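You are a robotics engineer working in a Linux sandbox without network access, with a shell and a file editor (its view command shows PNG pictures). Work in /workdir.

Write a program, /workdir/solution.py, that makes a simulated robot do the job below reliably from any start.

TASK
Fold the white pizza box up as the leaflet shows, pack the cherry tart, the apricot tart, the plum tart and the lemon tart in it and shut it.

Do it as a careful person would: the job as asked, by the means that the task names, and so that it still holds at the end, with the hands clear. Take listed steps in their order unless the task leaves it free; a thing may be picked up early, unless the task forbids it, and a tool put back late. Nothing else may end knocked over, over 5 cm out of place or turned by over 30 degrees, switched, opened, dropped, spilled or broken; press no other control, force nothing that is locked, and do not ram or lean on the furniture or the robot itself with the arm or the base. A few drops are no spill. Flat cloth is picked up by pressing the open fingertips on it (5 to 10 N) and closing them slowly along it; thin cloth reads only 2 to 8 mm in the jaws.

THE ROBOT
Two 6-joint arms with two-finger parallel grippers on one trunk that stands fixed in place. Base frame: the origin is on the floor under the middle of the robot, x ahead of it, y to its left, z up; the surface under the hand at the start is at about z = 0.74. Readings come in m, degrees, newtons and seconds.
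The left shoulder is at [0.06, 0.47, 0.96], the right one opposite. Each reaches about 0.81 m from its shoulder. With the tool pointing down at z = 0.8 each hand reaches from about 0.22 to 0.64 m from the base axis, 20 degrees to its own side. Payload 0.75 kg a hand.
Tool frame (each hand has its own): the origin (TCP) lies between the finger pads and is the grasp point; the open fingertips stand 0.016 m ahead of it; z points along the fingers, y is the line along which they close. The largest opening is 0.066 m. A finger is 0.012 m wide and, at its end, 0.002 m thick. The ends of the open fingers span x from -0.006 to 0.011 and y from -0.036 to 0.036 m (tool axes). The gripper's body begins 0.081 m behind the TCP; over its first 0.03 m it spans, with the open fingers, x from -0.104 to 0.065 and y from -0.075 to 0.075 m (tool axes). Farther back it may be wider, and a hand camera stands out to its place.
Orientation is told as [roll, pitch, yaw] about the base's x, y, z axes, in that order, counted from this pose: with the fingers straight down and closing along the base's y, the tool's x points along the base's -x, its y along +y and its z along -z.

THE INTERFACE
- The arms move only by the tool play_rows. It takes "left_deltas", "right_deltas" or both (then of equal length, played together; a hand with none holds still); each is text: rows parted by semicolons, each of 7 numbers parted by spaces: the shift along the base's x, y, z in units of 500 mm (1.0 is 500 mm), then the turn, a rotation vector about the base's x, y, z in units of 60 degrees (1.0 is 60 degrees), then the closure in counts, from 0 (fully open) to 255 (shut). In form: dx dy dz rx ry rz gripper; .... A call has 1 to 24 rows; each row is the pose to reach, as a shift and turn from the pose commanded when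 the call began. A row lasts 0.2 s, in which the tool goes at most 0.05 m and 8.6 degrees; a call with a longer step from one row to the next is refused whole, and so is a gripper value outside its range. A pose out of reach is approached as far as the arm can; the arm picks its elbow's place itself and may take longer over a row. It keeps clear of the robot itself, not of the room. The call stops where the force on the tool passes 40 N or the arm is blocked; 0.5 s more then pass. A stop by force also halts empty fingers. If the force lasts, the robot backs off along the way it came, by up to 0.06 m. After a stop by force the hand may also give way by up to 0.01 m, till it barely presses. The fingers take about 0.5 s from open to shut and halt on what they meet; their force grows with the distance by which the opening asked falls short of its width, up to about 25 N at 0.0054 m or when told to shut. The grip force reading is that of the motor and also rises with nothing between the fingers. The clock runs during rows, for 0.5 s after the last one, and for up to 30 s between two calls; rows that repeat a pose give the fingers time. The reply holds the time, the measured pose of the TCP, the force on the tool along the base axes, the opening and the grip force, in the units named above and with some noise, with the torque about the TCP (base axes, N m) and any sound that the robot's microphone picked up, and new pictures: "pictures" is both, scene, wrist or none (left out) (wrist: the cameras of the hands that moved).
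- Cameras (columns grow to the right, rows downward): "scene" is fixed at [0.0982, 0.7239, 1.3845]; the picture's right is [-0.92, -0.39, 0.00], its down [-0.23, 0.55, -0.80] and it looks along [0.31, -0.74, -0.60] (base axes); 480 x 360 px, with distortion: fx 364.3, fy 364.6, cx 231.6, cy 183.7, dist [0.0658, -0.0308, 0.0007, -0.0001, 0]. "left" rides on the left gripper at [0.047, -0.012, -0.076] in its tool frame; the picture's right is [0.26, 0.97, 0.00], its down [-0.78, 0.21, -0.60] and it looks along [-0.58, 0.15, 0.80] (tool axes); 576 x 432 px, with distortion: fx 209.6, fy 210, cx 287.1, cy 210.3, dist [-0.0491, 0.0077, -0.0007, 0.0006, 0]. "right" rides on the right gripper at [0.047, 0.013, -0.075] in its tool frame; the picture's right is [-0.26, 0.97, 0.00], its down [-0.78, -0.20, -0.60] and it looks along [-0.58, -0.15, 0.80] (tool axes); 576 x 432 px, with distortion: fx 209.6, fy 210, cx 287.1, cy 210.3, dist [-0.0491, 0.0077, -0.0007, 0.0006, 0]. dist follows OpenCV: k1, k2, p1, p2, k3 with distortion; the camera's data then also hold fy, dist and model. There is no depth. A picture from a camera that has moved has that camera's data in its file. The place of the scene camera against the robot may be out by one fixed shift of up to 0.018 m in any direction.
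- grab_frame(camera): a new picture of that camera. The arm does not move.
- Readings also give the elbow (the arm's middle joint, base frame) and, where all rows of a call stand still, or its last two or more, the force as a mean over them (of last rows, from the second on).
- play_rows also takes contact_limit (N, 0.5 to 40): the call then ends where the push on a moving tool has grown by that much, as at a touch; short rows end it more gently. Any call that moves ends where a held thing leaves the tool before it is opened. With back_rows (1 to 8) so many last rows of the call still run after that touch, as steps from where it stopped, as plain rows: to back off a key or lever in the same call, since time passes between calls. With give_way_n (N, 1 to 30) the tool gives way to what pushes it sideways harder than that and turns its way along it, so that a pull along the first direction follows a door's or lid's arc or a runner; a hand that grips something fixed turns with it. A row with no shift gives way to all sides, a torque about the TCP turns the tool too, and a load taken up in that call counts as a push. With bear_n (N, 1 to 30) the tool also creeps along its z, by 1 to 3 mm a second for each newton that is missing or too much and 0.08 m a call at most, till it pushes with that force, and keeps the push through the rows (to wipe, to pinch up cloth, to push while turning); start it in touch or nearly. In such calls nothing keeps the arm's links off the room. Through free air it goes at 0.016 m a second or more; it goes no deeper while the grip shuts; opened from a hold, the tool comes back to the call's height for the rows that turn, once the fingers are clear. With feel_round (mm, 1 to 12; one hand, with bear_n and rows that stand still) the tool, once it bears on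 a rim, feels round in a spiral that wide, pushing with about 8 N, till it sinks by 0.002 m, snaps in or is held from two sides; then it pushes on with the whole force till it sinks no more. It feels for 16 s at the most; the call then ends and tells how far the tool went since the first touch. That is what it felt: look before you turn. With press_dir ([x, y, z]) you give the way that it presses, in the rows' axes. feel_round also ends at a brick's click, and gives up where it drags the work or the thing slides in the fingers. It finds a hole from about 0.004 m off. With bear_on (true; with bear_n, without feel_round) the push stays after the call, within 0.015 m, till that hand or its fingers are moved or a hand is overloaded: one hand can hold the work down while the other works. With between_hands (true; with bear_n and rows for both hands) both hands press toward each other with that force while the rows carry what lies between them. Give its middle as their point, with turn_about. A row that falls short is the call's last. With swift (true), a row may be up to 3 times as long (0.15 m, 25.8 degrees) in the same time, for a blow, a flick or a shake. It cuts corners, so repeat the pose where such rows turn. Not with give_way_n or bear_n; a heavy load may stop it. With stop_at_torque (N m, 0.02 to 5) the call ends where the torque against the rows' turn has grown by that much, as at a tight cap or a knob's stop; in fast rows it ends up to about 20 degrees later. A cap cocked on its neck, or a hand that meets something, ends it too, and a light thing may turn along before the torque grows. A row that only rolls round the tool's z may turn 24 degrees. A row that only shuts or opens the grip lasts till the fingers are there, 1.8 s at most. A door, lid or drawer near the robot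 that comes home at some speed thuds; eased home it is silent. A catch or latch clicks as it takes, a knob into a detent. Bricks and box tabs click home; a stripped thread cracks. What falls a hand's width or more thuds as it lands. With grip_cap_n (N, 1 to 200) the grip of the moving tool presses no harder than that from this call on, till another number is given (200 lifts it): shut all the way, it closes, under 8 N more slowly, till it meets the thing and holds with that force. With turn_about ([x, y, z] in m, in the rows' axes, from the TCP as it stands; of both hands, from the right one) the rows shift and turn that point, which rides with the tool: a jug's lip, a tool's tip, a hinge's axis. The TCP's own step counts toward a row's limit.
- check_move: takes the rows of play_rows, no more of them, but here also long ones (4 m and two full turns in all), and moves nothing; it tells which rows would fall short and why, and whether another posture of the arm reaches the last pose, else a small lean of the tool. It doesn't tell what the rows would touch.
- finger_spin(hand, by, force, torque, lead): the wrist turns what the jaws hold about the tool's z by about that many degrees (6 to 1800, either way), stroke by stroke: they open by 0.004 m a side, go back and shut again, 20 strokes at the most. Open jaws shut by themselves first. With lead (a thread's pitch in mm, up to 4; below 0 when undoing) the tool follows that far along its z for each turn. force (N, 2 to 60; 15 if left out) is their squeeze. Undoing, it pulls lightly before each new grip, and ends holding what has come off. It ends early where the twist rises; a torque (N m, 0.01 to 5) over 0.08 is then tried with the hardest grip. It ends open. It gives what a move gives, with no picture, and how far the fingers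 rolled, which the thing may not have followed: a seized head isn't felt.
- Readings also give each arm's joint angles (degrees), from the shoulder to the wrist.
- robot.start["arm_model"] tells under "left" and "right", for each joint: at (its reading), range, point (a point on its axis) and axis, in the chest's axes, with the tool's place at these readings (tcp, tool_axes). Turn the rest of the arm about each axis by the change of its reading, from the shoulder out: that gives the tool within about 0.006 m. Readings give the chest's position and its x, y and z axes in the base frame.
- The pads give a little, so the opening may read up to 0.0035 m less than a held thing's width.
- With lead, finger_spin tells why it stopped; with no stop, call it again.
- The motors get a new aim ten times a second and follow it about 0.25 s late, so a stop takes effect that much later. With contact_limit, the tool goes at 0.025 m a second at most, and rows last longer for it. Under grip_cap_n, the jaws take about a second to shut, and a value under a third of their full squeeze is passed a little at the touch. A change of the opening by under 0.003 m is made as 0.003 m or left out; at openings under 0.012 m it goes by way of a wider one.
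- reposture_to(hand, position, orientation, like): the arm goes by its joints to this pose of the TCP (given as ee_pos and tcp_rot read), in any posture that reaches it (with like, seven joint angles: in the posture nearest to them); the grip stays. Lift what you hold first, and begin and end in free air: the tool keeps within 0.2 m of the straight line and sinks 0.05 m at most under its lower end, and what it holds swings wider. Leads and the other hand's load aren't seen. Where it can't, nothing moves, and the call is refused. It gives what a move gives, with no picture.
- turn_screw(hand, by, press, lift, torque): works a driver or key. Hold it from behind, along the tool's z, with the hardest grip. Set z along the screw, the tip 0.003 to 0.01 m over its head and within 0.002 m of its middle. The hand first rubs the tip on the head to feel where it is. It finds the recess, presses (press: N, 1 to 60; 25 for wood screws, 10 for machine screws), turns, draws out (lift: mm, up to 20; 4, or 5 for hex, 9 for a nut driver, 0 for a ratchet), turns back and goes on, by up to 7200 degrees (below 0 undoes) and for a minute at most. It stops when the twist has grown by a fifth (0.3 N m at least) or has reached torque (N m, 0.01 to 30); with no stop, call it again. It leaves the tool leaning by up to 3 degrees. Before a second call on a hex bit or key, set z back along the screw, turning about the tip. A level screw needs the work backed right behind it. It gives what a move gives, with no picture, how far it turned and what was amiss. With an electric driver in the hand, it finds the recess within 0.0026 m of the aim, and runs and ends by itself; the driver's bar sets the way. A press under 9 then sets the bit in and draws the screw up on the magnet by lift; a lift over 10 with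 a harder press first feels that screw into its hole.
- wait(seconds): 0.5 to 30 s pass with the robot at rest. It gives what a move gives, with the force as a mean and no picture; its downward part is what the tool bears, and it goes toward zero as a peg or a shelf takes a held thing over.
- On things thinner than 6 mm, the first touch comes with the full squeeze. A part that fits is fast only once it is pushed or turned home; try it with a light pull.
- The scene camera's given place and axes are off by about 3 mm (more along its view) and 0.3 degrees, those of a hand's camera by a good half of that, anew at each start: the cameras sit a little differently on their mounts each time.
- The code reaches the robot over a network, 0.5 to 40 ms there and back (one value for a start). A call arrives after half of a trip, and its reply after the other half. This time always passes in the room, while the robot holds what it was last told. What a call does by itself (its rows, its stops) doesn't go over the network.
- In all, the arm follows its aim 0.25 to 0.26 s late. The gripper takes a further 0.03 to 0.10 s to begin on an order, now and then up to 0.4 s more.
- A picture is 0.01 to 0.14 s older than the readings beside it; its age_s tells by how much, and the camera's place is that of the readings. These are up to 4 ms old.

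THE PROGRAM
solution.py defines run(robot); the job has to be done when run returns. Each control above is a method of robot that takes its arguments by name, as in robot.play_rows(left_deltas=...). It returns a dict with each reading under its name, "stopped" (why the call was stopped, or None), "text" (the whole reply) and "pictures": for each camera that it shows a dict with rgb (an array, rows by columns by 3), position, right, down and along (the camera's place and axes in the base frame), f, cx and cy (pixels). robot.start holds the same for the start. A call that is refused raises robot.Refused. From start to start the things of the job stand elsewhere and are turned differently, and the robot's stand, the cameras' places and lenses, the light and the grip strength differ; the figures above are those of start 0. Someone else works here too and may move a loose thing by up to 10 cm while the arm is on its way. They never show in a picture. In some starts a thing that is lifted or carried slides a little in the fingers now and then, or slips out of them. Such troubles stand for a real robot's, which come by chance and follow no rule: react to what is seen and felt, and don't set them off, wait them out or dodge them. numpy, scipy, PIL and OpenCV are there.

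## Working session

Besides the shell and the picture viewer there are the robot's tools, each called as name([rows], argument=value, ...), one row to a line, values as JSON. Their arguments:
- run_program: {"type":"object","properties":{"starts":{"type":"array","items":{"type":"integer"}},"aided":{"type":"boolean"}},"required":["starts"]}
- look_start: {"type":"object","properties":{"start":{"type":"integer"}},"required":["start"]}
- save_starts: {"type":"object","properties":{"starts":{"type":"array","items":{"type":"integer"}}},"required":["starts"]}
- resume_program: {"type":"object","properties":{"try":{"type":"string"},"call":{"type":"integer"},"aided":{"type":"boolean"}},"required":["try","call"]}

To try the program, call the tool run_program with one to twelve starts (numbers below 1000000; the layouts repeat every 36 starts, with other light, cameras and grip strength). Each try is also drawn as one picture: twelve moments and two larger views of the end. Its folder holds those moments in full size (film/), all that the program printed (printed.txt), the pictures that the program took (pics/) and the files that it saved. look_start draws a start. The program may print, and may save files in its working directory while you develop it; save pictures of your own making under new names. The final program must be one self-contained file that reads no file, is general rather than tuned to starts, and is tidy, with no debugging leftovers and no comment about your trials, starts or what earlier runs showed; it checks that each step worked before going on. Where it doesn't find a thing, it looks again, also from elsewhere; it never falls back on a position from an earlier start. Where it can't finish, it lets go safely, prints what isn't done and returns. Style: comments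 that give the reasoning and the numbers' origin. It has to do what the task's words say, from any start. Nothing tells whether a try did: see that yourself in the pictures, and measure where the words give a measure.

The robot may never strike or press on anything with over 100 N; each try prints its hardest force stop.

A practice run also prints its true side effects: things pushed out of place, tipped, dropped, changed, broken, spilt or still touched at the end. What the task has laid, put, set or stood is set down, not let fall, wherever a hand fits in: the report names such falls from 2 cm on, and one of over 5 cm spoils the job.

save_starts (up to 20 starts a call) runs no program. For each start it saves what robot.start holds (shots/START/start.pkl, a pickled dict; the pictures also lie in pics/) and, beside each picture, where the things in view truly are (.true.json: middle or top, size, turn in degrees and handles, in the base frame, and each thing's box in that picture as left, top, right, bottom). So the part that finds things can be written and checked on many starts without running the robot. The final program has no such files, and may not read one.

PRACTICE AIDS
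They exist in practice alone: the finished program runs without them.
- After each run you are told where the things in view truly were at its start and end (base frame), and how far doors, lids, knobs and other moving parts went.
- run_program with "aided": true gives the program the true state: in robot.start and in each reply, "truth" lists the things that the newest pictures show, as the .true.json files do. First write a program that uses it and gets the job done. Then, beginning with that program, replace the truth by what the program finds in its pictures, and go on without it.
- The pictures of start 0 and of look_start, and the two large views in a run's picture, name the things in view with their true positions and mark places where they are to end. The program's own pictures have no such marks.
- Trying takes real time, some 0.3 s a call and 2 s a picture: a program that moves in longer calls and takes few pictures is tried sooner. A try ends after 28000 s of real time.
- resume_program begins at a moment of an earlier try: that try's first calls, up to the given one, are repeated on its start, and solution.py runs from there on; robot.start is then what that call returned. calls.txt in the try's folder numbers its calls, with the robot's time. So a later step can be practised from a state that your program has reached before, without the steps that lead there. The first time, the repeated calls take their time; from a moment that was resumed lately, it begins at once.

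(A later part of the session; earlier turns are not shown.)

```bash
cd /workdir; cat w/calls.py; python3 w/calls.py 136_start93 251 258 left | cut -c1-200; python3 w/calls.py 136_start99 231 237 left | cut -c1-200; python3 w/calls.py 136_start95 286 297 right | cut -c1-200; sed -n '/STEP 6/,/STEP 7/p' runs/136_start95/out.txt | cut -c1-200
```

```text
exec(open('/workdir/w/lib.py').read())
D=load(sys.argv[1]); a,b,h=int(sys.argv[2]),int(sys.argv[3]),sys.argv[4]
np.set_printoptions(precision=1)
for n in range(a,b+1):
    e=D['log'][n-D.get('base',0)-1]; r=e['rep']
    if e['name']=='grab_frame':
        T={t['name']:t for t in r.get('truth',[])}; bx=T.get('white pizza box')
        print(n,'pic',list(r['pictures']),np.array(bx['centre'])/MM if bx else '',bx['yaw'] if bx else ''); continue
    if e['name']=='play_rows' and h+'_deltas' not in e['args']: continue
    W=world_at(D,n); p,R=W.arms[h].tip_pose()
    print(n,e['tag'],'rows',len(e['args'].get(h+'_deltas','').split(';')),'cap',e['args'].get('grip_cap_n'),'tip',W.local(p),'z',np.round(W.box_axes().T@R[:,2],2),'w%.1f f%.1f'%(r[h+'_width']/MM,r[h+'_finger_force']),'F',np.array(r[h+'_wrist_force']),(r['stopped'] or '')[11:60])
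252 <module>/fold_ears rows 4 cap None tip [-28.3 120.9  88.8] z [ 0.  -0.5 -0.9] w0.0 f0.0 F [ 9.7 -8.7 -1.1] 
253 pic ['left'] [411. -51. 741.] -6.0
254 pic ['right'] [411. -51. 741.] -6.0
255 fold_ears/swing_ear rows 7 cap None tip [-122.8  128.4   24.2] z [-0.  -0.5 -0.8] w0.0 f0.1 F [-2.2  2.5 -0.5] 
256 fold_ears/swing_ear rows 13 cap None tip [-63.   87.4  16.1] z [-0.  -0.5 -0.9] w0.0 f0.1 F [ 4.4 -5.4 -1. ] row 11 (left hand): the force on the tool passed 
258 let_go/withdraw rows 9 cap 200 tip [-62.5  93.3  17. ] z [-0.  -0.5 -0.9] w0.0 f0.0 F [-5.4  7.4 -0.7] 
231 <module>/fold_ears rows 4 cap None tip [-29.1 118.3  90.1] z [ 0.  -0.5 -0.9] w0.2 f0.1 F [ 1.8 -1.8 -1.3] 
232 pic ['left'] [414. -46. 741.] -6.0
233 pic ['right'] [414. -46. 741.] -6.0
234 fold_ears/swing_ear rows 8 cap None tip [-119.7  129.2   24.3] z [ 0.  -0.5 -0.8] w0.2 f0.1 F [ 2.2 -2.1  0.2] 
235 fold_ears/swing_ear rows 13 cap None tip [-58.  111.1  18.1] z [-0.  -0.5 -0.9] w0.2 f0.0 F [ 6.5 -6.9 -3.3] row 9 (left hand): the force on the tool passed i
237 let_go/withdraw rows 9 cap 200 tip [-51.6 112.1  22.4] z [ 0.  -0.5 -0.8] w0.2 f0.0 F [ 5.3 -5.5 -4.2] 
286 fold_front/roll_over rows 4 cap None tip [  0.8 -88.5  71.5] z [ 0.   0.9 -0.5] w65.9 f0.1 F [ 1.4 -2.1 -2.7] 
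287 fold_front/roll_over rows 10 cap None tip [  4.5 -84.5  69.5] z [ 0.   0.7 -0.7] w49.7 f0.1 F [ 0.6 -2.9  4.9] 
288 fold_front/roll_over rows 6 cap None tip [  4.  -82.8  61.9] z [ 0.   0.5 -0.9] w45.9 f0.1 F [ 2.6 -0.9  8.8] 
289 fold_front/roll_over rows 8 cap None tip [  3.  -81.4  51.9] z [ 0.   0.1 -1. ] w43.5 f1.4 F [ 2.4 -2.3  8.3] 
290 fold_front/roll_over rows 10 cap None tip [ -3.9 -80.5  65.9] z [ 0.   0.6 -0.8] w47.0 f1.5 F [ 0.  -4.4  3.8] 
291 fold_front/roll_over rows 11 cap None tip [ -3.  -77.3  51.8] z [ 0.   0.1 -1. ] w43.2 f1.3 F [ 5.4  4.3 11. ] 
292 fold_front/roll_over rows 5 cap None tip [ -2.6 -75.8  50.9] z [ 0.  0. -1.] w39.4 f2.4 F [-13.8  -9.1  21.3] 
293 fold_front/roll_over rows 4 cap None tip [ -2.7 -75.8  51.1] z [ 0.  0. -1.] w39.2 f4.3 F [0.1 0.4 2.1] row 3 (right hand): the force on the tool passed 
295 let_go/withdraw rows 8 cap 200 tip [ -2.2 -76.1  55.7] z [ 0.  0. -1.] w65.9 f0.0 F [ 0.8  1.3 -1.4] 
296 let_go/withdraw rows 5 cap None tip [ -2.7 -77.6 101. ] z [ 0.  0. -1.] w65.9 f0.0 F [ 0.6  0.6 -1.7] 
== STEP 6 folding and locking the front wall call 240 t422 real 337 level 0.0 1.1 
245   measure/observe rr q0.96 box 412 -50 -5.7 err 4.5 2.9 0.3 play 0.16
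261   measure/observe rr q0.96 box 411 -50 -5.7 err 4.4 2.1 0.3 inner=12.9~1(15.0) play 0.24
266   crease_top/observe r q0.95 box 412 -49 -5.8 err 4.7 2.6 0.2 play 0.15
279   fold_front/observe lr q0.99 box 412 -51 -6.0 err 4.3 1.4 -0.0 front=23.0~0(22.7) top=51.8~3(55.5) inner=15.7~2(12.3) play 0.16
293 STOPPED ['fold_front', 'roll_over'] stopped in row 3 (right hand): the force on the tool passed its limit at 49 N (the readings are from after the
While folding and locking the front wall: stopped in row 3 (right hand): the force on the tool passed its limit at 49 N (the readings are from after the stop); the commanded pose is now the measured o
307   <module>/find_box_again slr q0.98 box 412 -50 -5.5 err 3.6 1.4 0.5 front=51.3~1(51.3) top=58.5~4(55.9) inner=15.6~4(16.8) side-=72.5~1(76.8) play 0.54
307   <module>/find_box_again slr q0.98 box 412 -49 -5.5 err 3.7 1.5 0.5 front=51.3~1(51.3) top=58.5~4(55.9) inner=15.6~4(16.8) side-=72.5~1(76.8) play 0.54
327 STOPPED ['fold_front', 'roll_over'] stopped in row 4 (right hand): the held thing left the tool; the commanded pose is now the measured one
337 TEXT ['fold_front', 'lock'] heard: click, click
342   press_home/observe r q0.99 box 413 -49 -5.4 err 4.6 1.8 0.6 front=88.1~0(89.5) top=79.9~4(80.3) inner=100.0~4(98.7) play 0.05
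== STEP 7 folding the lid's wings call 346 t604 real 433 level 0.0 1.6 
```

```bash
cd /workdir; mkdir -p src_ok136; cp src/*.py src_ok136/; du -sh runs; df -h /workdir | tail -1
```

```text
22G	runs
/dev/vda        252G   24G   58G  30% /
```

run_program(starts=[102,103,104,105,106,107,108,109,110,111,112,113], aided=true)

```text
start 102: the program ran to its end; ended at 1343 s after 796 calls; force stops 1, the hardest at 40 N; side effects: none; picture: runs/137_start102/film.png
truly, at the start (base frame, m): white pizza box middle [0.328, 0.085, 0.741], turned -9.0 degrees; cherry tart middle [0.336, 0.513, 0.751], turned 115.0 degrees; white pizza box inside top [0.328, 0.086, 0.743], turned -9.0 degrees; apricot tart middle [0.286, -0.371, 0.751], turned 92.0 degrees; plum tart middle [0.502, 0.521, 0.751], turned -134.0 degrees; lemon tart middle [0.355, -0.232, 0.751], turned -160.0 degrees; white pizza box front wall middle [0.309, -0.035, 0.741], turned to -0.0 degrees (shut 90.0, open 0.0); white pizza box lid flap middle [0.381, 0.428, 0.741], turned to 0.0 degrees (shut 90.0, open 0.0); white pizza box wall top middle [0.305, -0.062, 0.741], turned to -0.0 degrees (shut 90.0, open 0.0); white pizza box right front ear middle [0.423, -0.054, 0.741], turned to -0.0 degrees (shut 90.0, open 0.0); white pizza box inner wall middle [0.301, -0.088, 0.741], turned to 0.0 degrees (shut 90.0, open 0.0); white pizza box right lid wing middle [0.469, 0.305, 0.741], turned to 0.0 degrees (shut 90.0, open 0.0); white pizza box lid middle [0.364, 0.318, 0.741], turned to 0.0 degrees (shut 90.0, open 0.0); white pizza box right side middle [0.442, 0.067, 0.741], turned to 0.0 degrees (shut 90.0, open 0.0); white pizza box left front ear middle [0.195,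 -0.018, 0.741], turned to -0.0 degrees (shut 90.0, open 0.0); white pizza box left lid wing middle [0.26, 0.338, 0.741], turned to 0.0 degrees (shut 90.0, open 0.0)
truly, at the end (base frame, m): white pizza box inside top [0.422, -0.043, 0.743], turned -6.0 degrees; white pizza box wall top middle [0.412, -0.138, 0.79], turned to 86.3 degrees (shut 90.0, open 0.0); white pizza box front wall middle [0.412, -0.141, 0.766], turned to 89.4 degrees (shut 90.0, open 0.0); white pizza box inner wall middle [0.412, -0.134, 0.766], turned to 93.0 degrees (shut 90.0, open 0.0)
truly, parts that move: white pizza box front wall turns from 90 (shut) to 0 (open) degrees: -0 at the start, -0.2 to 91.2 on the way, 89.4 at the end; white pizza box lid flap turns from 90 (shut) to 0 (open) degrees: 0 at the start, 0 to 105 on the way, 85 at the end; white pizza box wall top turns from 90 (shut) to 0 (open) degrees: -0 at the start, -0 to 106.9 on the way, 86.3 at the end; white pizza box right front ear turns from 90 (shut) to 0 (open) degrees: -0 at the start, -7.7 to 145.9 on the way, 89.6 at the end; white pizza box inner wall turns from 90 (shut) to 0 (open) degrees: 0 at the start, 0 to 108.7 on the way, 93 at the end; white pizza box right lid wing turns from 90 (shut) to 0 (open) degrees: 0 at the start, 0 to 160.1 on the way, 87.8 at the end; white pizza box lid turns from 90 (shut) to 0 (open) degrees: 0 at the start, -1.4 to 94.6 on the way, 94.6 at the end; white pizza box right side turns from 90 (shut) to 0 (open) degrees: 0 at the start, 0 to 140.7 on the way, 89.6 at the end

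start 103: the program ran to its end; ended at 1241 s after 732 calls; force stops 0; side effects: none; picture: runs/137_start103/film.png
truly, at the start (base frame, m): white pizza box middle [0.427, -0.055, 0.741], turned 18.0 degrees; cherry tart middle [0.532, 0.363, 0.751], turned -45.0 degrees; white pizza box inside top [0.426, -0.053, 0.743], turned 18.0 degrees; apricot tart middle [0.287, -0.313, 0.751], turned -149.0 degrees; plum tart middle [0.314, 0.398, 0.751], turned 106.0 degrees; lemon tart middle [0.531, -0.364, 0.751], turned -101.0 degrees; white pizza box lid middle [0.355, 0.17, 0.741], turned to 0.0 degrees (shut 90.0, open 0.0); white pizza box right lid wing middle [0.455, 0.205, 0.741], turned to 0.0 degrees (shut 90.0, open 0.0); white pizza box lid flap middle [0.321, 0.276, 0.741], turned to 0.0 degrees (shut 90.0, open 0.0); white pizza box back wall middle [0.39, 0.06, 0.741], turned to -0.0 degrees (shut 90.0, open 0.0); white pizza box left lid wing middle [0.253, 0.141, 0.741], turned to 0.0 degrees (shut 90.0, open 0.0); white pizza box right back ear middle [0.5, 0.095, 0.741], turned to 0.0 degrees (shut 90.0, open 0.0); white pizza box left back ear middle [0.28, 0.025, 0.741], turned to 0.0 degrees (shut 90.0, open 0.0); white pizza box left front ear middle [0.354, -0.207, 0.741], turned to -0.0 degrees (shut 90.0, open 0.0); white pizza box left side middle [0.317, -0.09, 0.741], turned to 0.0 degrees (shut 90.0, open 0.0); white pizza box right side middle [0.537, -0.02, 0.741], turned to 0.0 degrees (shut 90.0, open 0.0)
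truly, at the end (base frame, m): white pizza box inside top [0.415, -0.044, 0.743], turned -2.0 degrees; white pizza box wall top middle [0.412, -0.139, 0.79], turned to 85.4 degrees (shut 90.0, open 0.0); white pizza box front wall middle [0.412, -0.143, 0.766], turned to 89.4 degrees (shut 90.0, open 0.0); white pizza box inner wall middle [0.412, -0.136, 0.766], turned to 93.9 degrees (shut 90.0, open 0.0); white pizza box lid flap middle [0.412, -0.131, 0.763], turned to 84.9 degrees (shut 90.0, open 0.0)
truly, parts that move: white pizza box lid turns from 90 (shut) to 0 (open) degrees: 0 at the start, -1.4 to 94.6 on the way, 94.5 at the end; white pizza box right lid wing turns from 90 (shut) to 0 (open) degrees: 0 at the start, 0 to 158.8 on the way, 87.8 at the end; white pizza box lid flap turns from 90 (shut) to 0 (open) degrees: 0 at the start, 0 to 108.4 on the way, 84.9 at the end; white pizza box back wall turns from 90 (shut) to 0 (open) degrees: -0 at the start, -0.8 to 90.5 on the way, 87.5 at the end; white pizza box left lid wing turns from 90 (shut) to 0 (open) degrees: 0 at the start, 0 to 161.8 on the way, 88.4 at the end; white pizza box right back ear turns from 90 (shut) to 0 (open) degrees: 0 at the start, -8 to 168.2 on the way, 89.6 at the end; white pizza box left back ear turns from 90 (shut) to 0 (open) degrees: 0 at the start, -9.1 to 167.8 on the way, 89.6 at the end; white pizza box left front ear turns from 90 (shut) to 0 (open) degrees: -0 at the start, -9.1 to 149.1 on the way, 89.6 at the end

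start 104: the program ran to its end; ended at 1180 s after 679 calls; force stops 0; side effects: none; picture: runs/137_start104/film.png
truly, at the start (base frame, m): white pizza box middle [0.403, -0.036, 0.741], turned -20.0 degrees; cherry tart middle [0.568, 0.392, 0.751], turned 41.0 degrees; white pizza box inside top [0.404, -0.034, 0.743], turned -20.0 degrees; apricot tart middle [0.264, -0.334, 0.751], turned 112.0 degrees; plum tart middle [0.363, 0.357, 0.751], turned 31.0 degrees; lemon tart middle [0.376, -0.42, 0.751], turned -8.0 degrees; white pizza box front wall middle [0.361, -0.149, 0.741], turned to -0.0 degrees (shut 90.0, open 0.0); white pizza box wall top middle [0.352, -0.175, 0.741], turned to -0.0 degrees (shut 90.0, open 0.0); white pizza box inner wall middle [0.342, -0.2, 0.741], turned to 0.0 degrees (shut 90.0, open 0.0); white pizza box left front ear middle [0.252, -0.11, 0.741], turned to -0.0 degrees (shut 90.0, open 0.0); white pizza box left side middle [0.295, 0.004, 0.741], turned to 0.0 degrees (shut 90.0, open 0.0); white pizza box right front ear middle [0.469, -0.191, 0.741], turned to -0.0 degrees (shut 90.0, open 0.0); white pizza box right side middle [0.512, -0.076, 0.741], turned to 0.0 degrees (shut 90.0, open 0.0); white pizza box left back ear middle [0.337, 0.117, 0.741], turned to 0.0 degrees (shut 90.0, open 0.0); white pizza box back wall middle [0.445, 0.077, 0.741], turned to -0.0 degrees (shut 90.0, open 0.0); white pizza box left lid wing middle [0.387, 0.225, 0.741], turned to 0.0 degrees (shut 90.0, open 0.0)
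truly, at the end (base frame, m): white pizza box inside top [0.422, -0.039, 0.743], turned -1.0 degrees; white pizza box wall top middle [0.42, -0.134, 0.79], turned to 86.6 degrees (shut 90.0, open 0.0); white pizza box front wall middle [0.42, -0.137, 0.766], turned to 89.5 degrees (shut 90.0, open 0.0); white pizza box inner wall middle [0.42, -0.13, 0.766], turned to 93.9 degrees (shut 90.0, open 0.0)
truly, parts that move: white pizza box front wall turns from 90 (shut) to 0 (open) degrees: -0 at the start, -0.2 to 91.5 on the way, 89.5 at the end; white pizza box wall top turns from 90 (shut) to 0 (open) degrees: -0 at the start, -0.1 to 105.2 on the way, 86.6 at the end; white pizza box inner wall turns from 90 (shut) to 0 (open) degrees: 0 at the start, 0 to 109.2 on the way, 93.9 at the end; white pizza box left front ear turns from 90 (shut) to 0 (open) degrees: -0 at the start, -8.5 to 146.4 on the way, 89.6 at the end; white pizza box left side turns from 90 (shut) to 0 (open) degrees: 0 at the start, 0 to 141.1 on the way, 89.5 at the end; white pizza box right front ear turns from 90 (shut) to 0 (open) degrees: -0 at the start, -7.9 to 145.5 on the way, 89.6 at the end; white pizza box right side turns from 90 (shut) to 0 (open) degrees: 0 at the start, 0 to 140.6 on the way, 89.5 at the end; white pizza box left back ear turns from 90 (shut) to 0 (open) degrees: 0 at the start, -8.6 to 162.9 on the way, 89.5 at the end

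start 105: the program ran to its end; ended at 1218 s after 701 calls; force stops 0; side effects: none; picture: runs/137_start105/film.png
truly, at the start (base frame, m): white pizza box middle [0.399, 0.07, 0.741], turned -14.0 degrees; cherry tart middle [0.388, 0.512, 0.751], turned 152.0 degrees; white pizza box inside top [0.399, 0.072, 0.743], turned -14.0 degrees; apricot tart middle [0.458, -0.259, 0.751], turned 113.0 degrees; plum tart middle [0.555, 0.505, 0.751], turned 92.0 degrees; lemon tart middle [0.596, -0.236, 0.751], turned -19.0 degrees; white pizza box front wall middle [0.37, -0.047, 0.741], turned to -0.0 degrees (shut 90.0, open 0.0); white pizza box wall top middle [0.364, -0.074, 0.741], turned to -0.0 degrees (shut 90.0, open 0.0); white pizza box inner wall middle [0.357, -0.1, 0.741], turned to 0.0 degrees (shut 90.0, open 0.0); white pizza box left front ear middle [0.257, -0.021, 0.741], turned to -0.0 degrees (shut 90.0, open 0.0); white pizza box right front ear middle [0.482, -0.076, 0.741], turned to -0.0 degrees (shut 90.0, open 0.0); white pizza box left side middle [0.286, 0.098, 0.741], turned to 0.0 degrees (shut 90.0, open 0.0); white pizza box right side middle [0.511, 0.043, 0.741], turned to 0.0 degrees (shut 90.0, open 0.0); white pizza box back wall middle [0.427, 0.188, 0.741], turned to -0.0 degrees (shut 90.0, open 0.0); white pizza box left back ear middle [0.315, 0.214, 0.741], turned to 0.0 degrees (shut 90.0, open 0.0); white pizza box left lid wing middle [0.352, 0.328, 0.741], turned to 0.0 degrees (shut 90.0, open 0.0)
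truly, at the end (base frame, m): white pizza box inside top [0.41, -0.03, 0.743], turned -2.0 degrees; white pizza box wall top middle [0.408, -0.125, 0.79], turned to 83.8 degrees (shut 90.0, open 0.0); white pizza box front wall middle [0.408, -0.128, 0.766], turned to 89.4 degrees (shut 90.0, open 0.0); white pizza box inner wall middle [0.408, -0.121, 0.767], turned to 95.3 degrees (shut 90.0, open 0.0); white pizza box lid flap middle [0.408, -0.117, 0.763], turned to 85.1 degrees (shut 90.0, open 0.0); white pizza box back wall middle [0.413, 0.066, 0.766], turned to 87.5 degrees (shut 90.0, open 0.0)
truly, parts that move: white pizza box front wall turns from 90 (shut) to 0 (open) degrees: -0 at the start, -0.2 to 91.4 on the way, 89.4 at the end; white pizza box wall top turns from 90 (shut) to 0 (open) degrees: -0 at the start, -0.5 to 103 on the way, 83.8 at the end; white pizza box inner wall turns from 90 (shut) to 0 (open) degrees: 0 at the start, 0 to 108.5 on the way, 95.3 at the end; white pizza box left front ear turns from 90 (shut) to 0 (open) degrees: -0 at the start, -8.4 to 149.7 on the way, 89.6 at the end; white pizza box right front ear turns from 90 (shut) to 0 (open) degrees: -0 at the start, -8.3 to 148 on the way, 89.6 at the end; white pizza box left side turns from 90 (shut) to 0 (open) degrees: 0 at the start, 0 to 140.8 on the way, 89.6 at the end; white pizza box right side turns from 90 (shut) to 0 (open) degrees: 0 at the start, 0 to 141.1 on the way, 89.6 at the end; white pizza box back wall turns from 90 (shut) to 0 (open) degrees: -0 at the start, -0.8 to 90.5 on the way, 87.5 at the end

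start 106: the program ran to its end; ended at 1322 s after 763 calls; force stops 1, the hardest at 40 N; side effects: none; picture: runs/137_start106/film.png
truly, at the start (base frame, m): white pizza box middle [0.396, -0.008, 0.741], turned 27.0 degrees; cherry tart middle [0.436, 0.47, 0.751], turned -63.0 degrees; white pizza box inside top [0.395, -0.007, 0.743], turned 27.0 degrees; apricot tart middle [0.326, -0.285, 0.751], turned -58.0 degrees; plum tart middle [0.508, 0.316, 0.751], turned -179.0 degrees; lemon tart middle [0.471, -0.334, 0.751], turned 26.0 degrees; white pizza box front wall middle [0.451, -0.116, 0.741], turned to -0.0 degrees (shut 90.0, open 0.0); white pizza box left front ear middle [0.349, -0.17, 0.741], turned to -0.0 degrees (shut 90.0, open 0.0); white pizza box wall top middle [0.464, -0.14, 0.741], turned to -0.0 degrees (shut 90.0, open 0.0); white pizza box inner wall middle [0.476, -0.164, 0.741], turned to -0.0 degrees (shut 90.0, open 0.0); white pizza box left side middle [0.293, -0.061, 0.741], turned to 0.0 degrees (shut 90.0, open 0.0); white pizza box right front ear middle [0.555, -0.064, 0.741], turned to -0.0 degrees (shut 90.0, open 0.0); white pizza box right side middle [0.499, 0.045, 0.741], turned to 0.0 degrees (shut 90.0, open 0.0); white pizza box right lid wing middle [0.38, 0.253, 0.741], turned to 0.0 degrees (shut 90.0, open 0.0); white pizza box lid middle [0.288, 0.202, 0.741], turned to 0.0 degrees (shut 90.0, open 0.0); white pizza box right back ear middle [0.443, 0.151, 0.741], turned to 0.0 degrees (shut 90.0, open 0.0)
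truly, at the end (base frame, m): white pizza box inside top [0.426, -0.038, 0.743], turned -1.0 degrees; white pizza box wall top middle [0.426, -0.134, 0.79], turned to 84.6 degrees (shut 90.0, open 0.0); white pizza box front wall middle [0.426, -0.137, 0.766], turned to 89.4 degrees (shut 90.0, open 0.0); white pizza box inner wall middle [0.426, -0.13, 0.767], turned to 94.5 degrees (shut 90.0, open 0.0); white pizza box lid flap middle [0.426, -0.125, 0.763], turned to 85.1 degrees (shut 90.0, open 0.0)
truly, parts that move: white pizza box front wall turns from 90 (shut) to 0 (open) degrees: -0 at the start, -0.2 to 91.4 on the way, 89.4 at the end; white pizza box left front ear turns from 90 (shut) to 0 (open) degrees: -0 at the start, -9.3 to 147.5 on the way, 89.6 at the end; white pizza box wall top turns from 90 (shut) to 0 (open) degrees: -0 at the start, -0.3 to 107.2 on the way, 84.6 at the end; white pizza box inner wall turns from 90 (shut) to 0 (open) degrees: -0 at the start, -0 to 109 on the way, 94.5 at the end; white pizza box left side turns from 90 (shut) to 0 (open) degrees: 0 at the start, 0 to 141.8 on the way, 89.6 at the end; white pizza box right front ear turns from 90 (shut) to 0 (open) degrees: -0 at the start, -7.7 to 148.5 on the way, 89.6 at the end; white pizza box right side turns from 90 (shut) to 0 (open) degrees: 0 at the start, 0 to 140.8 on the way, 89.6 at the end; white pizza box right lid wing turns from 90 (shut) to 0 (open) degrees: 0 at the start, 0 to 162 on the way, 89.8 at the end

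start 107: the program ran to its end; ended at 1183 s after 685 calls; force stops 0; side effects: none; picture: runs/137_start107/film.png
truly, at the start (base frame, m): white pizza box middle [0.469, -0.01, 0.741], turned -1.0 degrees; cherry tart middle [0.325, 0.421, 0.751], turned -89.0 degrees; white pizza box inside top [0.469, -0.009, 0.743], turned -1.0 degrees; apricot tart middle [0.417, -0.323, 0.751], turned 71.0 degrees; plum tart middle [0.648, 0.419, 0.751], turned -123.0 degrees; lemon tart middle [0.547, -0.35, 0.751], turned 40.0 degrees; white pizza box left back ear middle [0.355, 0.111, 0.741], turned to 0.0 degrees (shut 90.0, open 0.0); white pizza box left lid wing middle [0.366, 0.23, 0.741], turned to 0.0 degrees (shut 90.0, open 0.0); white pizza box back wall middle [0.47, 0.11, 0.741], turned to -0.0 degrees (shut 90.0, open 0.0); white pizza box left side middle [0.353, -0.009, 0.741], turned to 0.0 degrees (shut 90.0, open 0.0); white pizza box lid middle [0.472, 0.226, 0.741], turned to 0.0 degrees (shut 90.0, open 0.0); white pizza box left front ear middle [0.351, -0.131, 0.741], turned to -0.0 degrees (shut 90.0, open 0.0); white pizza box lid flap middle [0.473, 0.337, 0.741], turned to 0.0 degrees (shut 90.0, open 0.0); white pizza box front wall middle [0.467, -0.131, 0.741], turned to -0.0 degrees (shut 90.0, open 0.0); white pizza box wall top middle [0.467, -0.159, 0.741], turned to -0.0 degrees (shut 90.0, open 0.0); white pizza box inner wall middle [0.466, -0.186, 0.741], turned to 0.0 degrees (shut 90.0, open 0.0)
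truly, at the end (base frame, m): white pizza box inside top [0.411, -0.037, 0.743], turned -5.0 degrees; white pizza box wall top middle [0.402, -0.131, 0.79], turned to 89.0 degrees (shut 90.0, open 0.0); white pizza box front wall middle [0.402, -0.135, 0.766], turned to 89.4 degrees (shut 90.0, open 0.0); white pizza box inner wall middle [0.403, -0.128, 0.766], turned to 90.5 degrees (shut 90.0, open 0.0)
truly, parts that move: white pizza box left back ear turns from 90 (shut) to 0 (open) degrees: 0 at the start, -12.8 to 168.8 on the way, 89.4 at the end; white pizza box left lid wing turns from 90 (shut) to 0 (open) degrees: 0 at the start, 0 to 162.1 on the way, 88.2 at the end; white pizza box back wall turns from 90 (shut) to 0 (open) degrees: -0 at the start, -0.6 to 90.5 on the way, 87.5 at the end; white pizza box left side turns from 90 (shut) to 0 (open) degrees: 0 at the start, 0 to 140.8 on the way, 89.6 at the end; white pizza box lid turns from 90 (shut) to 0 (open) degrees: 0 at the start, -1.2 to 94.6 on the way, 94.6 at the end; white pizza box left front ear turns from 90 (shut) to 0 (open) degrees: -0 at the start, -12.8 to 145.9 on the way, 89.6 at the end; white pizza box lid flap turns from 90 (shut) to 0 (open) degrees: 0 at the start, 0 to 107.2 on the way, 84.7 at the end; white pizza box front wall turns from 90 (shut) to 0 (open) degrees: -0 at the start, -0.2 to 90.7 on the way, 89.4 at the end

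start 108: the program ran to its end; ended at 1324 s after 760 calls; force stops 1, the hardest at 40 N; side effects: none; picture: runs/137_start108/film.png
truly, at the start (base frame, m): white pizza box middle [0.393, 0.02, 0.741], turned 28.0 degrees; cherry tart middle [0.42, 0.368, 0.751], turned 51.0 degrees; white pizza box inside top [0.392, 0.022, 0.743], turned 28.0 degrees; apricot tart middle [0.357, -0.462, 0.751], turned -123.0 degrees; plum tart middle [0.512, 0.344, 0.751], turned -88.0 degrees; lemon tart middle [0.501, -0.327, 0.751], turned -112.0 degrees; white pizza box left front ear middle [0.349, -0.142, 0.741], turned to -0.0 degrees (shut 90.0, open 0.0); white pizza box left side middle [0.291, -0.034, 0.741], turned to 0.0 degrees (shut 90.0, open 0.0); white pizza box back wall middle [0.336, 0.127, 0.741], turned to -0.0 degrees (shut 90.0, open 0.0); white pizza box front wall middle [0.45, -0.086, 0.741], turned to -0.0 degrees (shut 90.0, open 0.0); white pizza box wall top middle [0.463, -0.11, 0.741], turned to -0.0 degrees (shut 90.0, open 0.0); white pizza box inner wall middle [0.476, -0.134, 0.741], turned to 0.0 degrees (shut 90.0, open 0.0); white pizza box left back ear middle [0.234, 0.071, 0.741], turned to 0.0 degrees (shut 90.0, open 0.0); white pizza box right back ear middle [0.437, 0.181, 0.741], turned to 0.0 degrees (shut 90.0, open 0.0); white pizza box lid middle [0.281, 0.228, 0.741], turned to 0.0 degrees (shut 90.0, open 0.0); white pizza box left lid wing middle [0.186, 0.181, 0.741], turned to 0.0 degrees (shut 90.0, open 0.0)
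truly, at the end (base frame, m): white pizza box inside top [0.413, -0.037, 0.743], turned -1.0 degrees; white pizza box wall top middle [0.411, -0.132, 0.79], turned to 83.7 degrees (shut 90.0, open 0.0); white pizza box front wall middle [0.411, -0.135, 0.766], turned to 89.4 degrees (shut 90.0, open 0.0); white pizza box inner wall middle [0.411, -0.128, 0.767], turned to 95.4 degrees (shut 90.0, open 0.0); white pizza box back wall middle [0.414, 0.059, 0.766], turned to 87.5 degrees (shut 90.0, open 0.0)
truly, parts that move: white pizza box left front ear turns from 90 (shut) to 0 (open) degrees: -0 at the start, -8 to 148.6 on the way, 89.6 at the end; white pizza box left side turns from 90 (shut) to 0 (open) degrees: 0 at the start, 0 to 140.7 on the way, 89.6 at the end; white pizza box back wall turns from 90 (shut) to 0 (open) degrees: -0 at the start, -0.3 to 90.5 on the way, 87.5 at the end; white pizza box front wall turns from 90 (shut) to 0 (open) degrees: -0 at the start, -0.2 to 91.2 on the way, 89.4 at the end; white pizza box wall top turns from 90 (shut) to 0 (open) degrees: -0 at the start, -0.6 to 107 on the way, 83.7 at the end; white pizza box inner wall turns from 90 (shut) to 0 (open) degrees: 0 at the start, 0 to 109.1 on the way, 95.4 at the end; white pizza box left back ear turns from 90 (shut) to 0 (open) degrees: 0 at the start, -8.1 to 166 on the way, 89.7 at the end; white pizza box right back ear turns from 90 (shut) to 0 (open) degrees: 0 at the start, -7 to 168.2 on the way, 89.7 at the end

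start 109: the program ran to its end; ended at 1283 s after 788 calls; force stops 3, the hardest at 40 N; side effects: none; picture: runs/137_start109/film.png
truly, at the start (base frame, m): white pizza box middle [0.447, 0.033, 0.741], turned -12.0 degrees; cherry tart middle [0.525, 0.469, 0.751], turned 136.0 degrees; white pizza box inside top [0.447, 0.035, 0.743], turned -12.0 degrees; apricot tart middle [0.427, -0.367, 0.751], turned -85.0 degrees; plum tart middle [0.663, 0.479, 0.751], turned 150.0 degrees; lemon tart middle [0.674, -0.166, 0.751], turned -100.0 degrees; white pizza box left lid wing middle [0.393, 0.29, 0.741], turned to 0.0 degrees (shut 90.0, open 0.0); white pizza box left back ear middle [0.359, 0.175, 0.741], turned to 0.0 degrees (shut 90.0, open 0.0); white pizza box lid middle [0.496, 0.265, 0.741], turned to 0.0 degrees (shut 90.0, open 0.0); white pizza box back wall middle [0.472, 0.152, 0.741], turned to -0.0 degrees (shut 90.0, open 0.0); white pizza box left front ear middle [0.309, -0.062, 0.741], turned to -0.0 degrees (shut 90.0, open 0.0); white pizza box left side middle [0.334, 0.057, 0.741], turned to 0.0 degrees (shut 90.0, open 0.0); white pizza box lid flap middle [0.519, 0.373, 0.741], turned to 0.0 degrees (shut 90.0, open 0.0); white pizza box front wall middle [0.422, -0.085, 0.741], turned to -0.0 degrees (shut 90.0, open 0.0); white pizza box wall top middle [0.416, -0.111, 0.741], turned to -0.0 degrees (shut 90.0, open 0.0); white pizza box inner wall middle [0.411, -0.138, 0.741], turned to 0.0 degrees (shut 90.0, open 0.0)
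truly, at the end (base frame, m): white pizza box inside top [0.409, -0.032, 0.743], turned -2.0 degrees; white pizza box wall top middle [0.405, -0.127, 0.79], turned to 85.1 degrees (shut 90.0, open 0.0); white pizza box front wall middle [0.405, -0.13, 0.766], turned to 89.4 degrees (shut 90.0, open 0.0); white pizza box inner wall middle [0.405, -0.123, 0.766], turned to 94.0 degrees (shut 90.0, open 0.0); white pizza box back wall middle [0.413, 0.064, 0.766], turned to 87.5 degrees (shut 90.0, open 0.0)
truly, parts that move: white pizza box left lid wing turns from 90 (shut) to 0 (open) degrees: 0 at the start, 0 to 159.2 on the way, 87.8 at the end; white pizza box left back ear turns from 90 (shut) to 0 (open) degrees: 0 at the start, -8 to 162.2 on the way, 89.4 at the end; white pizza box lid turns from 90 (shut) to 0 (open) degrees: 0 at the start, -1.2 to 94.6 on the way, 94.6 at the end; white pizza box back wall turns from 90 (shut) to 0 (open) degrees: -0 at the start, -1.2 to 90.5 on the way, 87.5 at the end; white pizza box left front ear turns from 90 (shut) to 0 (open) degrees: -0 at the start, -7.9 to 149.4 on the way, 89.6 at the end; white pizza box left side turns from 90 (shut) to 0 (open) degrees: 0 at the start, 0 to 140.5 on the way, 89.6 at the end; white pizza box lid flap turns from 90 (shut) to 0 (open) degrees: 0 at the start, 0 to 108.6 on the way, 85.1 at the end; white pizza box front wall turns from 90 (shut) to 0 (open) degrees: -0 at the start, -0.2 to 91.5 on the way, 89.4 at the end

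start 110: the program ran to its end; ended at 1388 s after 850 calls; force stops 1, the hardest at 40 N; side effects: none; picture: runs/137_start110/film.png
truly, at the start (base frame, m): white pizza box middle [0.36, -0.073, 0.741], turned -30.0 degrees; cherry tart middle [0.381, 0.299, 0.751], turned -134.0 degrees; white pizza box inside top [0.36, -0.071, 0.743], turned -30.0 degrees; apricot tart middle [0.424, -0.364, 0.751], turned -151.0 degrees; plum tart middle [0.563, 0.414, 0.751], turned 55.0 degrees; lemon tart middle [0.577, -0.314, 0.751], turned 36.0 degrees; white pizza box right front ear middle [0.397, -0.237, 0.741], turned to -0.0 degrees (shut 90.0, open 0.0); white pizza box left back ear middle [0.321, 0.089, 0.741], turned to 0.0 degrees (shut 90.0, open 0.0); white pizza box left lid wing middle [0.389, 0.187, 0.741], turned to 0.0 degrees (shut 90.0, open 0.0); white pizza box right side middle [0.459, -0.131, 0.741], turned to 0.0 degrees (shut 90.0, open 0.0); white pizza box front wall middle [0.299, -0.177, 0.741], turned to -0.0 degrees (shut 90.0, open 0.0); white pizza box wall top middle [0.285, -0.201, 0.741], turned to -0.0 degrees (shut 90.0, open 0.0); white pizza box back wall middle [0.421, 0.031, 0.741], turned to -0.0 degrees (shut 90.0, open 0.0); white pizza box inner wall middle [0.271, -0.224, 0.741], turned to 0.0 degrees (shut 90.0, open 0.0); white pizza box lid middle [0.479, 0.131, 0.741], turned to 0.0 degrees (shut 90.0, open 0.0); white pizza box left side middle [0.26, -0.014, 0.741], turned to 0.0 degrees (shut 90.0, open 0.0)
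truly, at the end (base frame, m): white pizza box inside top [0.403, -0.032, 0.743], turned -3.0 degrees; white pizza box wall top middle [0.399, -0.128, 0.79], turned to 85.4 degrees (shut 90.0, open 0.0); white pizza box front wall middle [0.399, -0.131, 0.766], turned to 89.4 degrees (shut 90.0, open 0.0); white pizza box inner wall middle [0.399, -0.124, 0.766], turned to 93.7 degrees (shut 90.0, open 0.0); white pizza box back wall middle [0.408, 0.063, 0.766], turned to 87.5 degrees (shut 90.0, open 0.0)
truly, parts that move: white pizza box right front ear turns from 90 (shut) to 0 (open) degrees: -0 at the start, -11.2 to 146.9 on the way, 89.6 at the end; white pizza box left back ear turns from 90 (shut) to 0 (open) degrees: 0 at the start, -10 to 164.6 on the way, 89.6 at the end; white pizza box left lid wing turns from 90 (shut) to 0 (open) degrees: 0 at the start, 0 to 161.4 on the way, 88.1 at the end; white pizza box right side turns from 90 (shut) to 0 (open) degrees: 0 at the start, 0 to 142.4 on the way, 89.6 at the end; white pizza box front wall turns from 90 (shut) to 0 (open) degrees: -0 at the start, -0.2 to 90.5 on the way, 89.4 at the end; white pizza box wall top turns from 90 (shut) to 0 (open) degrees: -0 at the start, -0.5 to 106.2 on the way, 85.4 at the end; white pizza box back wall turns from 90 (shut) to 0 (open) degrees: -0 at the start, -0.7 to 90.5 on the way, 87.5 at the end; white pizza box inner wall turns from 90 (shut) to 0 (open) degrees: 0 at the start, 0 to 109.2 on the way, 93.7 at the end

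start 111: the program ran to its end; ended at 1223 s after 731 calls; force stops 0; side effects: none; picture: runs/137_start111/film.png
truly, at the start (base frame, m): white pizza box middle [0.461, -0.013, 0.741], turned 8.0 degrees; cherry tart middle [0.581, 0.374, 0.751], turned 50.0 degrees; white pizza box inside top [0.461, -0.011, 0.743], turned 8.0 degrees; apricot tart middle [0.477, -0.272, 0.751], turned -24.0 degrees; plum tart middle [0.632, 0.461, 0.751], turned 91.0 degrees; lemon tart middle [0.484, -0.391, 0.751], turned 107.0 degrees; white pizza box left front ear middle [0.365, -0.151, 0.741], turned to -0.0 degrees (shut 90.0, open 0.0); white pizza box lid middle [0.427, 0.221, 0.741], turned to 0.0 degrees (shut 90.0, open 0.0); white pizza box left lid wing middle [0.322, 0.208, 0.741], turned to 0.0 degrees (shut 90.0, open 0.0); white pizza box back wall middle [0.444, 0.107, 0.741], turned to -0.0 degrees (shut 90.0, open 0.0); white pizza box left back ear middle [0.33, 0.089, 0.741], turned to 0.0 degrees (shut 90.0, open 0.0); white pizza box wall top middle [0.483, -0.16, 0.741], turned to -0.0 degrees (shut 90.0, open 0.0); white pizza box inner wall middle [0.487, -0.186, 0.741], turned to 0.0 degrees (shut 90.0, open 0.0); white pizza box front wall middle [0.479, -0.132, 0.741], turned to -0.0 degrees (shut 90.0, open 0.0); white pizza box right lid wing middle [0.531, 0.239, 0.741], turned to 0.0 degrees (shut 90.0, open 0.0); white pizza box left side middle [0.347, -0.03, 0.741], turned to 0.0 degrees (shut 90.0, open 0.0)
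truly, at the end (base frame, m): white pizza box middle [0.416, -0.04, 0.741], turned -3.0 degrees; white pizza box inside top [0.417, -0.038, 0.743], turned -3.0 degrees; white pizza box wall top middle [0.412, -0.133, 0.79], turned to 85.6 degrees (shut 90.0, open 0.0); white pizza box front wall middle [0.412, -0.136, 0.766], turned to 89.4 degrees (shut 90.0, open 0.0); white pizza box inner wall middle [0.412, -0.129, 0.766], turned to 93.5 degrees (shut 90.0, open 0.0); white pizza box lid flap middle [0.413, -0.125, 0.764], turned to 85.4 degrees (shut 90.0, open 0.0); white pizza box back wall middle [0.421, 0.058, 0.766], turned to 87.5 degrees (shut 90.0, open 0.0)
truly, parts that move: white pizza box left front ear turns from 90 (shut) to 0 (open) degrees: -0 at the start, -9.1 to 147.9 on the way, 89.6 at the end; white pizza box lid turns from 90 (shut) to 0 (open) degrees: 0 at the start, -1.4 to 94.3 on the way, 94.3 at the end; white pizza box left lid wing turns from 90 (shut) to 0 (open) degrees: 0 at the start, 0 to 160.7 on the way, 87.8 at the end; white pizza box back wall turns from 90 (shut) to 0 (open) degrees: -0 at the start, -0.4 to 90.5 on the way, 87.5 at the end; white pizza box left back ear turns from 90 (shut) to 0 (open) degrees: 0 at the start, -9.3 to 162.9 on the way, 89.4 at the end; white pizza box wall top turns from 90 (shut) to 0 (open) degrees: -0 at the start, -0.5 to 107.4 on the way, 85.6 at the end; white pizza box inner wall turns from 90 (shut) to 0 (open) degrees: 0 at the start, 0 to 108.3 on the way, 93.5 at the end; white pizza box front wall turns from 90 (shut) to 0 (open) degrees: -0 at the start, -0.2 to 89.9 on the way, 89.4 at the end

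start 112: the program ran to its end; ended at 1648 s after 1001 calls; force stops 1, the hardest at 40 N; side effects: none; picture: runs/137_start112/film.png
truly, at the start (base frame, m): white pizza box middle [0.496, -0.003, 0.741], turned 8.0 degrees; cherry tart middle [0.523, 0.461, 0.751], turned 177.0 degrees; white pizza box inside top [0.496, -0.001, 0.743], turned 8.0 degrees; apricot tart middle [0.556, -0.356, 0.751], turned -143.0 degrees; plum tart middle [0.663, 0.294, 0.751], turned -128.0 degrees; lemon tart middle [0.61, -0.462, 0.751], turned 8.0 degrees; white pizza box left front ear middle [0.399, -0.14, 0.741], turned to -0.0 degrees (shut 90.0, open 0.0); white pizza box left back ear middle [0.365, 0.1, 0.741], turned to 0.0 degrees (shut 90.0, open 0.0); white pizza box left side middle [0.382, -0.019, 0.741], turned to 0.0 degrees (shut 90.0, open 0.0); white pizza box left lid wing middle [0.359, 0.22, 0.741], turned to 0.0 degrees (shut 90.0, open 0.0); white pizza box back wall middle [0.48, 0.117, 0.741], turned to -0.0 degrees (shut 90.0, open 0.0); white pizza box front wall middle [0.513, -0.123, 0.741], turned to -0.0 degrees (shut 90.0, open 0.0); white pizza box wall top middle [0.517, -0.15, 0.741], turned to -0.0 degrees (shut 90.0, open 0.0); white pizza box inner wall middle [0.52, -0.176, 0.741], turned to 0.0 degrees (shut 90.0, open 0.0); white pizza box lid middle [0.464, 0.231, 0.741], turned to 0.0 degrees (shut 90.0, open 0.0); white pizza box right back ear middle [0.594, 0.132, 0.741], turned to 0.0 degrees (shut 90.0, open 0.0)
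truly, at the end (base frame, m): white pizza box inside top [0.423, -0.035, 0.743], turned -3.0 degrees; white pizza box wall top middle [0.418, -0.13, 0.79], turned to 84.9 degrees (shut 90.0, open 0.0); white pizza box front wall middle [0.418, -0.133, 0.766], turned to 89.4 degrees (shut 90.0, open 0.0); white pizza box inner wall middle [0.418, -0.126, 0.766], turned to 94.6 degrees (shut 90.0, open 0.0); white pizza box back wall middle [0.428, 0.061, 0.766], turned to 87.5 degrees (shut 90.0, open 0.0)
truly, parts that move: white pizza box left front ear turns from 90 (shut) to 0 (open) degrees: -0 at the start, -9.4 to 148.4 on the way, 89.6 at the end; white pizza box left back ear turns from 90 (shut) to 0 (open) degrees: 0 at the start, -9.5 to 165.7 on the way, 89.5 at the end; white pizza box left side turns from 90 (shut) to 0 (open) degrees: 0 at the start, 0 to 141.5 on the way, 89.5 at the end; white pizza box left lid wing turns from 90 (shut) to 0 (open) degrees: 0 at the start, 0 to 160.1 on the way, 90.2 at the end; white pizza box back wall turns from 90 (shut) to 0 (open) degrees: -0 at the start, -1.2 to 90.5 on the way, 87.5 at the end; white pizza box front wall turns from 90 (shut) to 0 (open) degrees: -0 at the start, -0.2 to 90.5 on the way, 89.4 at the end; white pizza box wall top turns from 90 (shut) to 0 (open) degrees: -0 at the start, -0.3 to 106.6 on the way, 84.9 at the end; white pizza box inner wall turns from 90 (shut) to 0 (open) degrees: 0 at the start, 0 to 108.5 on the way, 94.6 at the end

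start 113: the program ran to its end; ended at 1784 s after 1076 calls; force stops 6, the hardest at 40 N; side effects: none; picture: runs/137_start113/film.png
truly, at the start (base frame, m): white pizza box middle [0.338, -0.009, 0.741], turned 35.0 degrees; cherry tart middle [0.242, 0.395, 0.751], turned -3.0 degrees; white pizza box inside top [0.337, -0.008, 0.743], turned 35.0 degrees; apricot tart middle [0.34, -0.297, 0.751], turned 53.0 degrees; plum tart middle [0.381, 0.446, 0.751], turned -166.0 degrees; lemon tart middle [0.544, -0.215, 0.751], turned -90.0 degrees; white pizza box right back ear middle [0.363, 0.156, 0.741], turned to 0.0 degrees (shut 90.0, open 0.0); white pizza box right lid wing middle [0.286, 0.247, 0.741], turned to 0.0 degrees (shut 90.0, open 0.0); white pizza box front wall middle [0.408, -0.108, 0.741], turned to -0.0 degrees (shut 90.0, open 0.0); white pizza box left front ear middle [0.315, -0.176, 0.741], turned to -0.0 degrees (shut 90.0, open 0.0); white pizza box back wall middle [0.268, 0.089, 0.741], turned to -0.0 degrees (shut 90.0, open 0.0); white pizza box wall top middle [0.424, -0.13, 0.741], turned to -0.0 degrees (shut 90.0, open 0.0); white pizza box right side middle [0.433, 0.058, 0.741], turned to 0.0 degrees (shut 90.0, open 0.0); white pizza box left side middle [0.244, -0.076, 0.741], turned to 0.0 degrees (shut 90.0, open 0.0); white pizza box inner wall middle [0.44, -0.152, 0.741], turned to 0.0 degrees (shut 90.0, open 0.0); white pizza box lid middle [0.201, 0.183, 0.741], turned to -0.0 degrees (shut 90.0, open 0.0)
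truly, at the end (base frame, m): white pizza box middle [0.455, -0.176, 0.741], turned -14.0 degrees; cherry tart middle [0.497, -0.144, 0.754], turned -65.0 degrees; white pizza box inside top [0.456, -0.174, 0.743], turned -14.0 degrees; apricot tart middle [0.476, -0.216, 0.754], turned 53.0 degrees; plum tart middle [0.432, -0.129, 0.754], turned 128.0 degrees; lemon tart middle [0.411, -0.201, 0.754], turned -79.0 degrees; white pizza box wall top middle [0.433, -0.267, 0.79], turned to 83.2 degrees (shut 90.0, open 0.0); white pizza box lid middle [0.483, -0.059, 0.87], turned to 43.8 degrees (shut 90.0, open 0.0); white pizza box front wall middle [0.432, -0.27, 0.766], turned to 89.4 degrees (shut 90.0, open 0.0); white pizza box inner wall middle [0.434, -0.263, 0.767], turned to 95.9 degrees (shut 90.0, open 0.0); white pizza box back wall middle [0.481, -0.067, 0.76], turned to 50.7 degrees (shut 90.0, open 0.0); white pizza box right lid wing middle [0.564, -0.098, 0.872], turned to 87.0 degrees (shut 90.0, open 0.0); white pizza box left lid wing middle [0.393, -0.057, 0.872], turned to 86.9 degrees (shut 90.0, open 0.0); white pizza box right back ear middle [0.54, -0.1, 0.766], turned to 89.3 degrees (shut 90.0, open 0.0); white pizza box lid flap middle [0.477, -0.085, 0.966], turned to 70.6 degrees (shut 90.0, open 0.0); white pizza box left back ear middle [0.414, -0.068, 0.766], turned to 86.1 degrees (shut 90.0, open 0.0)
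truly, parts that move: white pizza box right back ear turns from 90 (shut) to 0 (open) degrees: 0 at the start, -7.9 to 169.4 on the way, 89.3 at the end; white pizza box right lid wing turns from 90 (shut) to 0 (open) degrees: 0 at the start, 0 to 158.7 on the way, 87 at the end; white pizza box front wall turns from 90 (shut) to 0 (open) degrees: -0 at the start, -0.2 to 90.8 on the way, 89.4 at the end; white pizza box left front ear turns from 90 (shut) to 0 (open) degrees: -0 at the start, -13.8 to 150.3 on the way, 89.6 at the end; white pizza box back wall turns from 90 (shut) to 0 (open) degrees: -0 at the start, -0.8 to 90.9 on the way, 50.7 at the end; white pizza box wall top turns from 90 (shut) to 0 (open) degrees: -0 at the start, -0.4 to 106.3 on the way, 83.2 at the end; white pizza box right side turns from 90 (shut) to 0 (open) degrees: 0 at the start, 0 to 140.7 on the way, 88.8 at the end; white pizza box left side turns from 90 (shut) to 0 (open) degrees: 0 at the start, 0 to 141.6 on the way, 88.8 at the end
```

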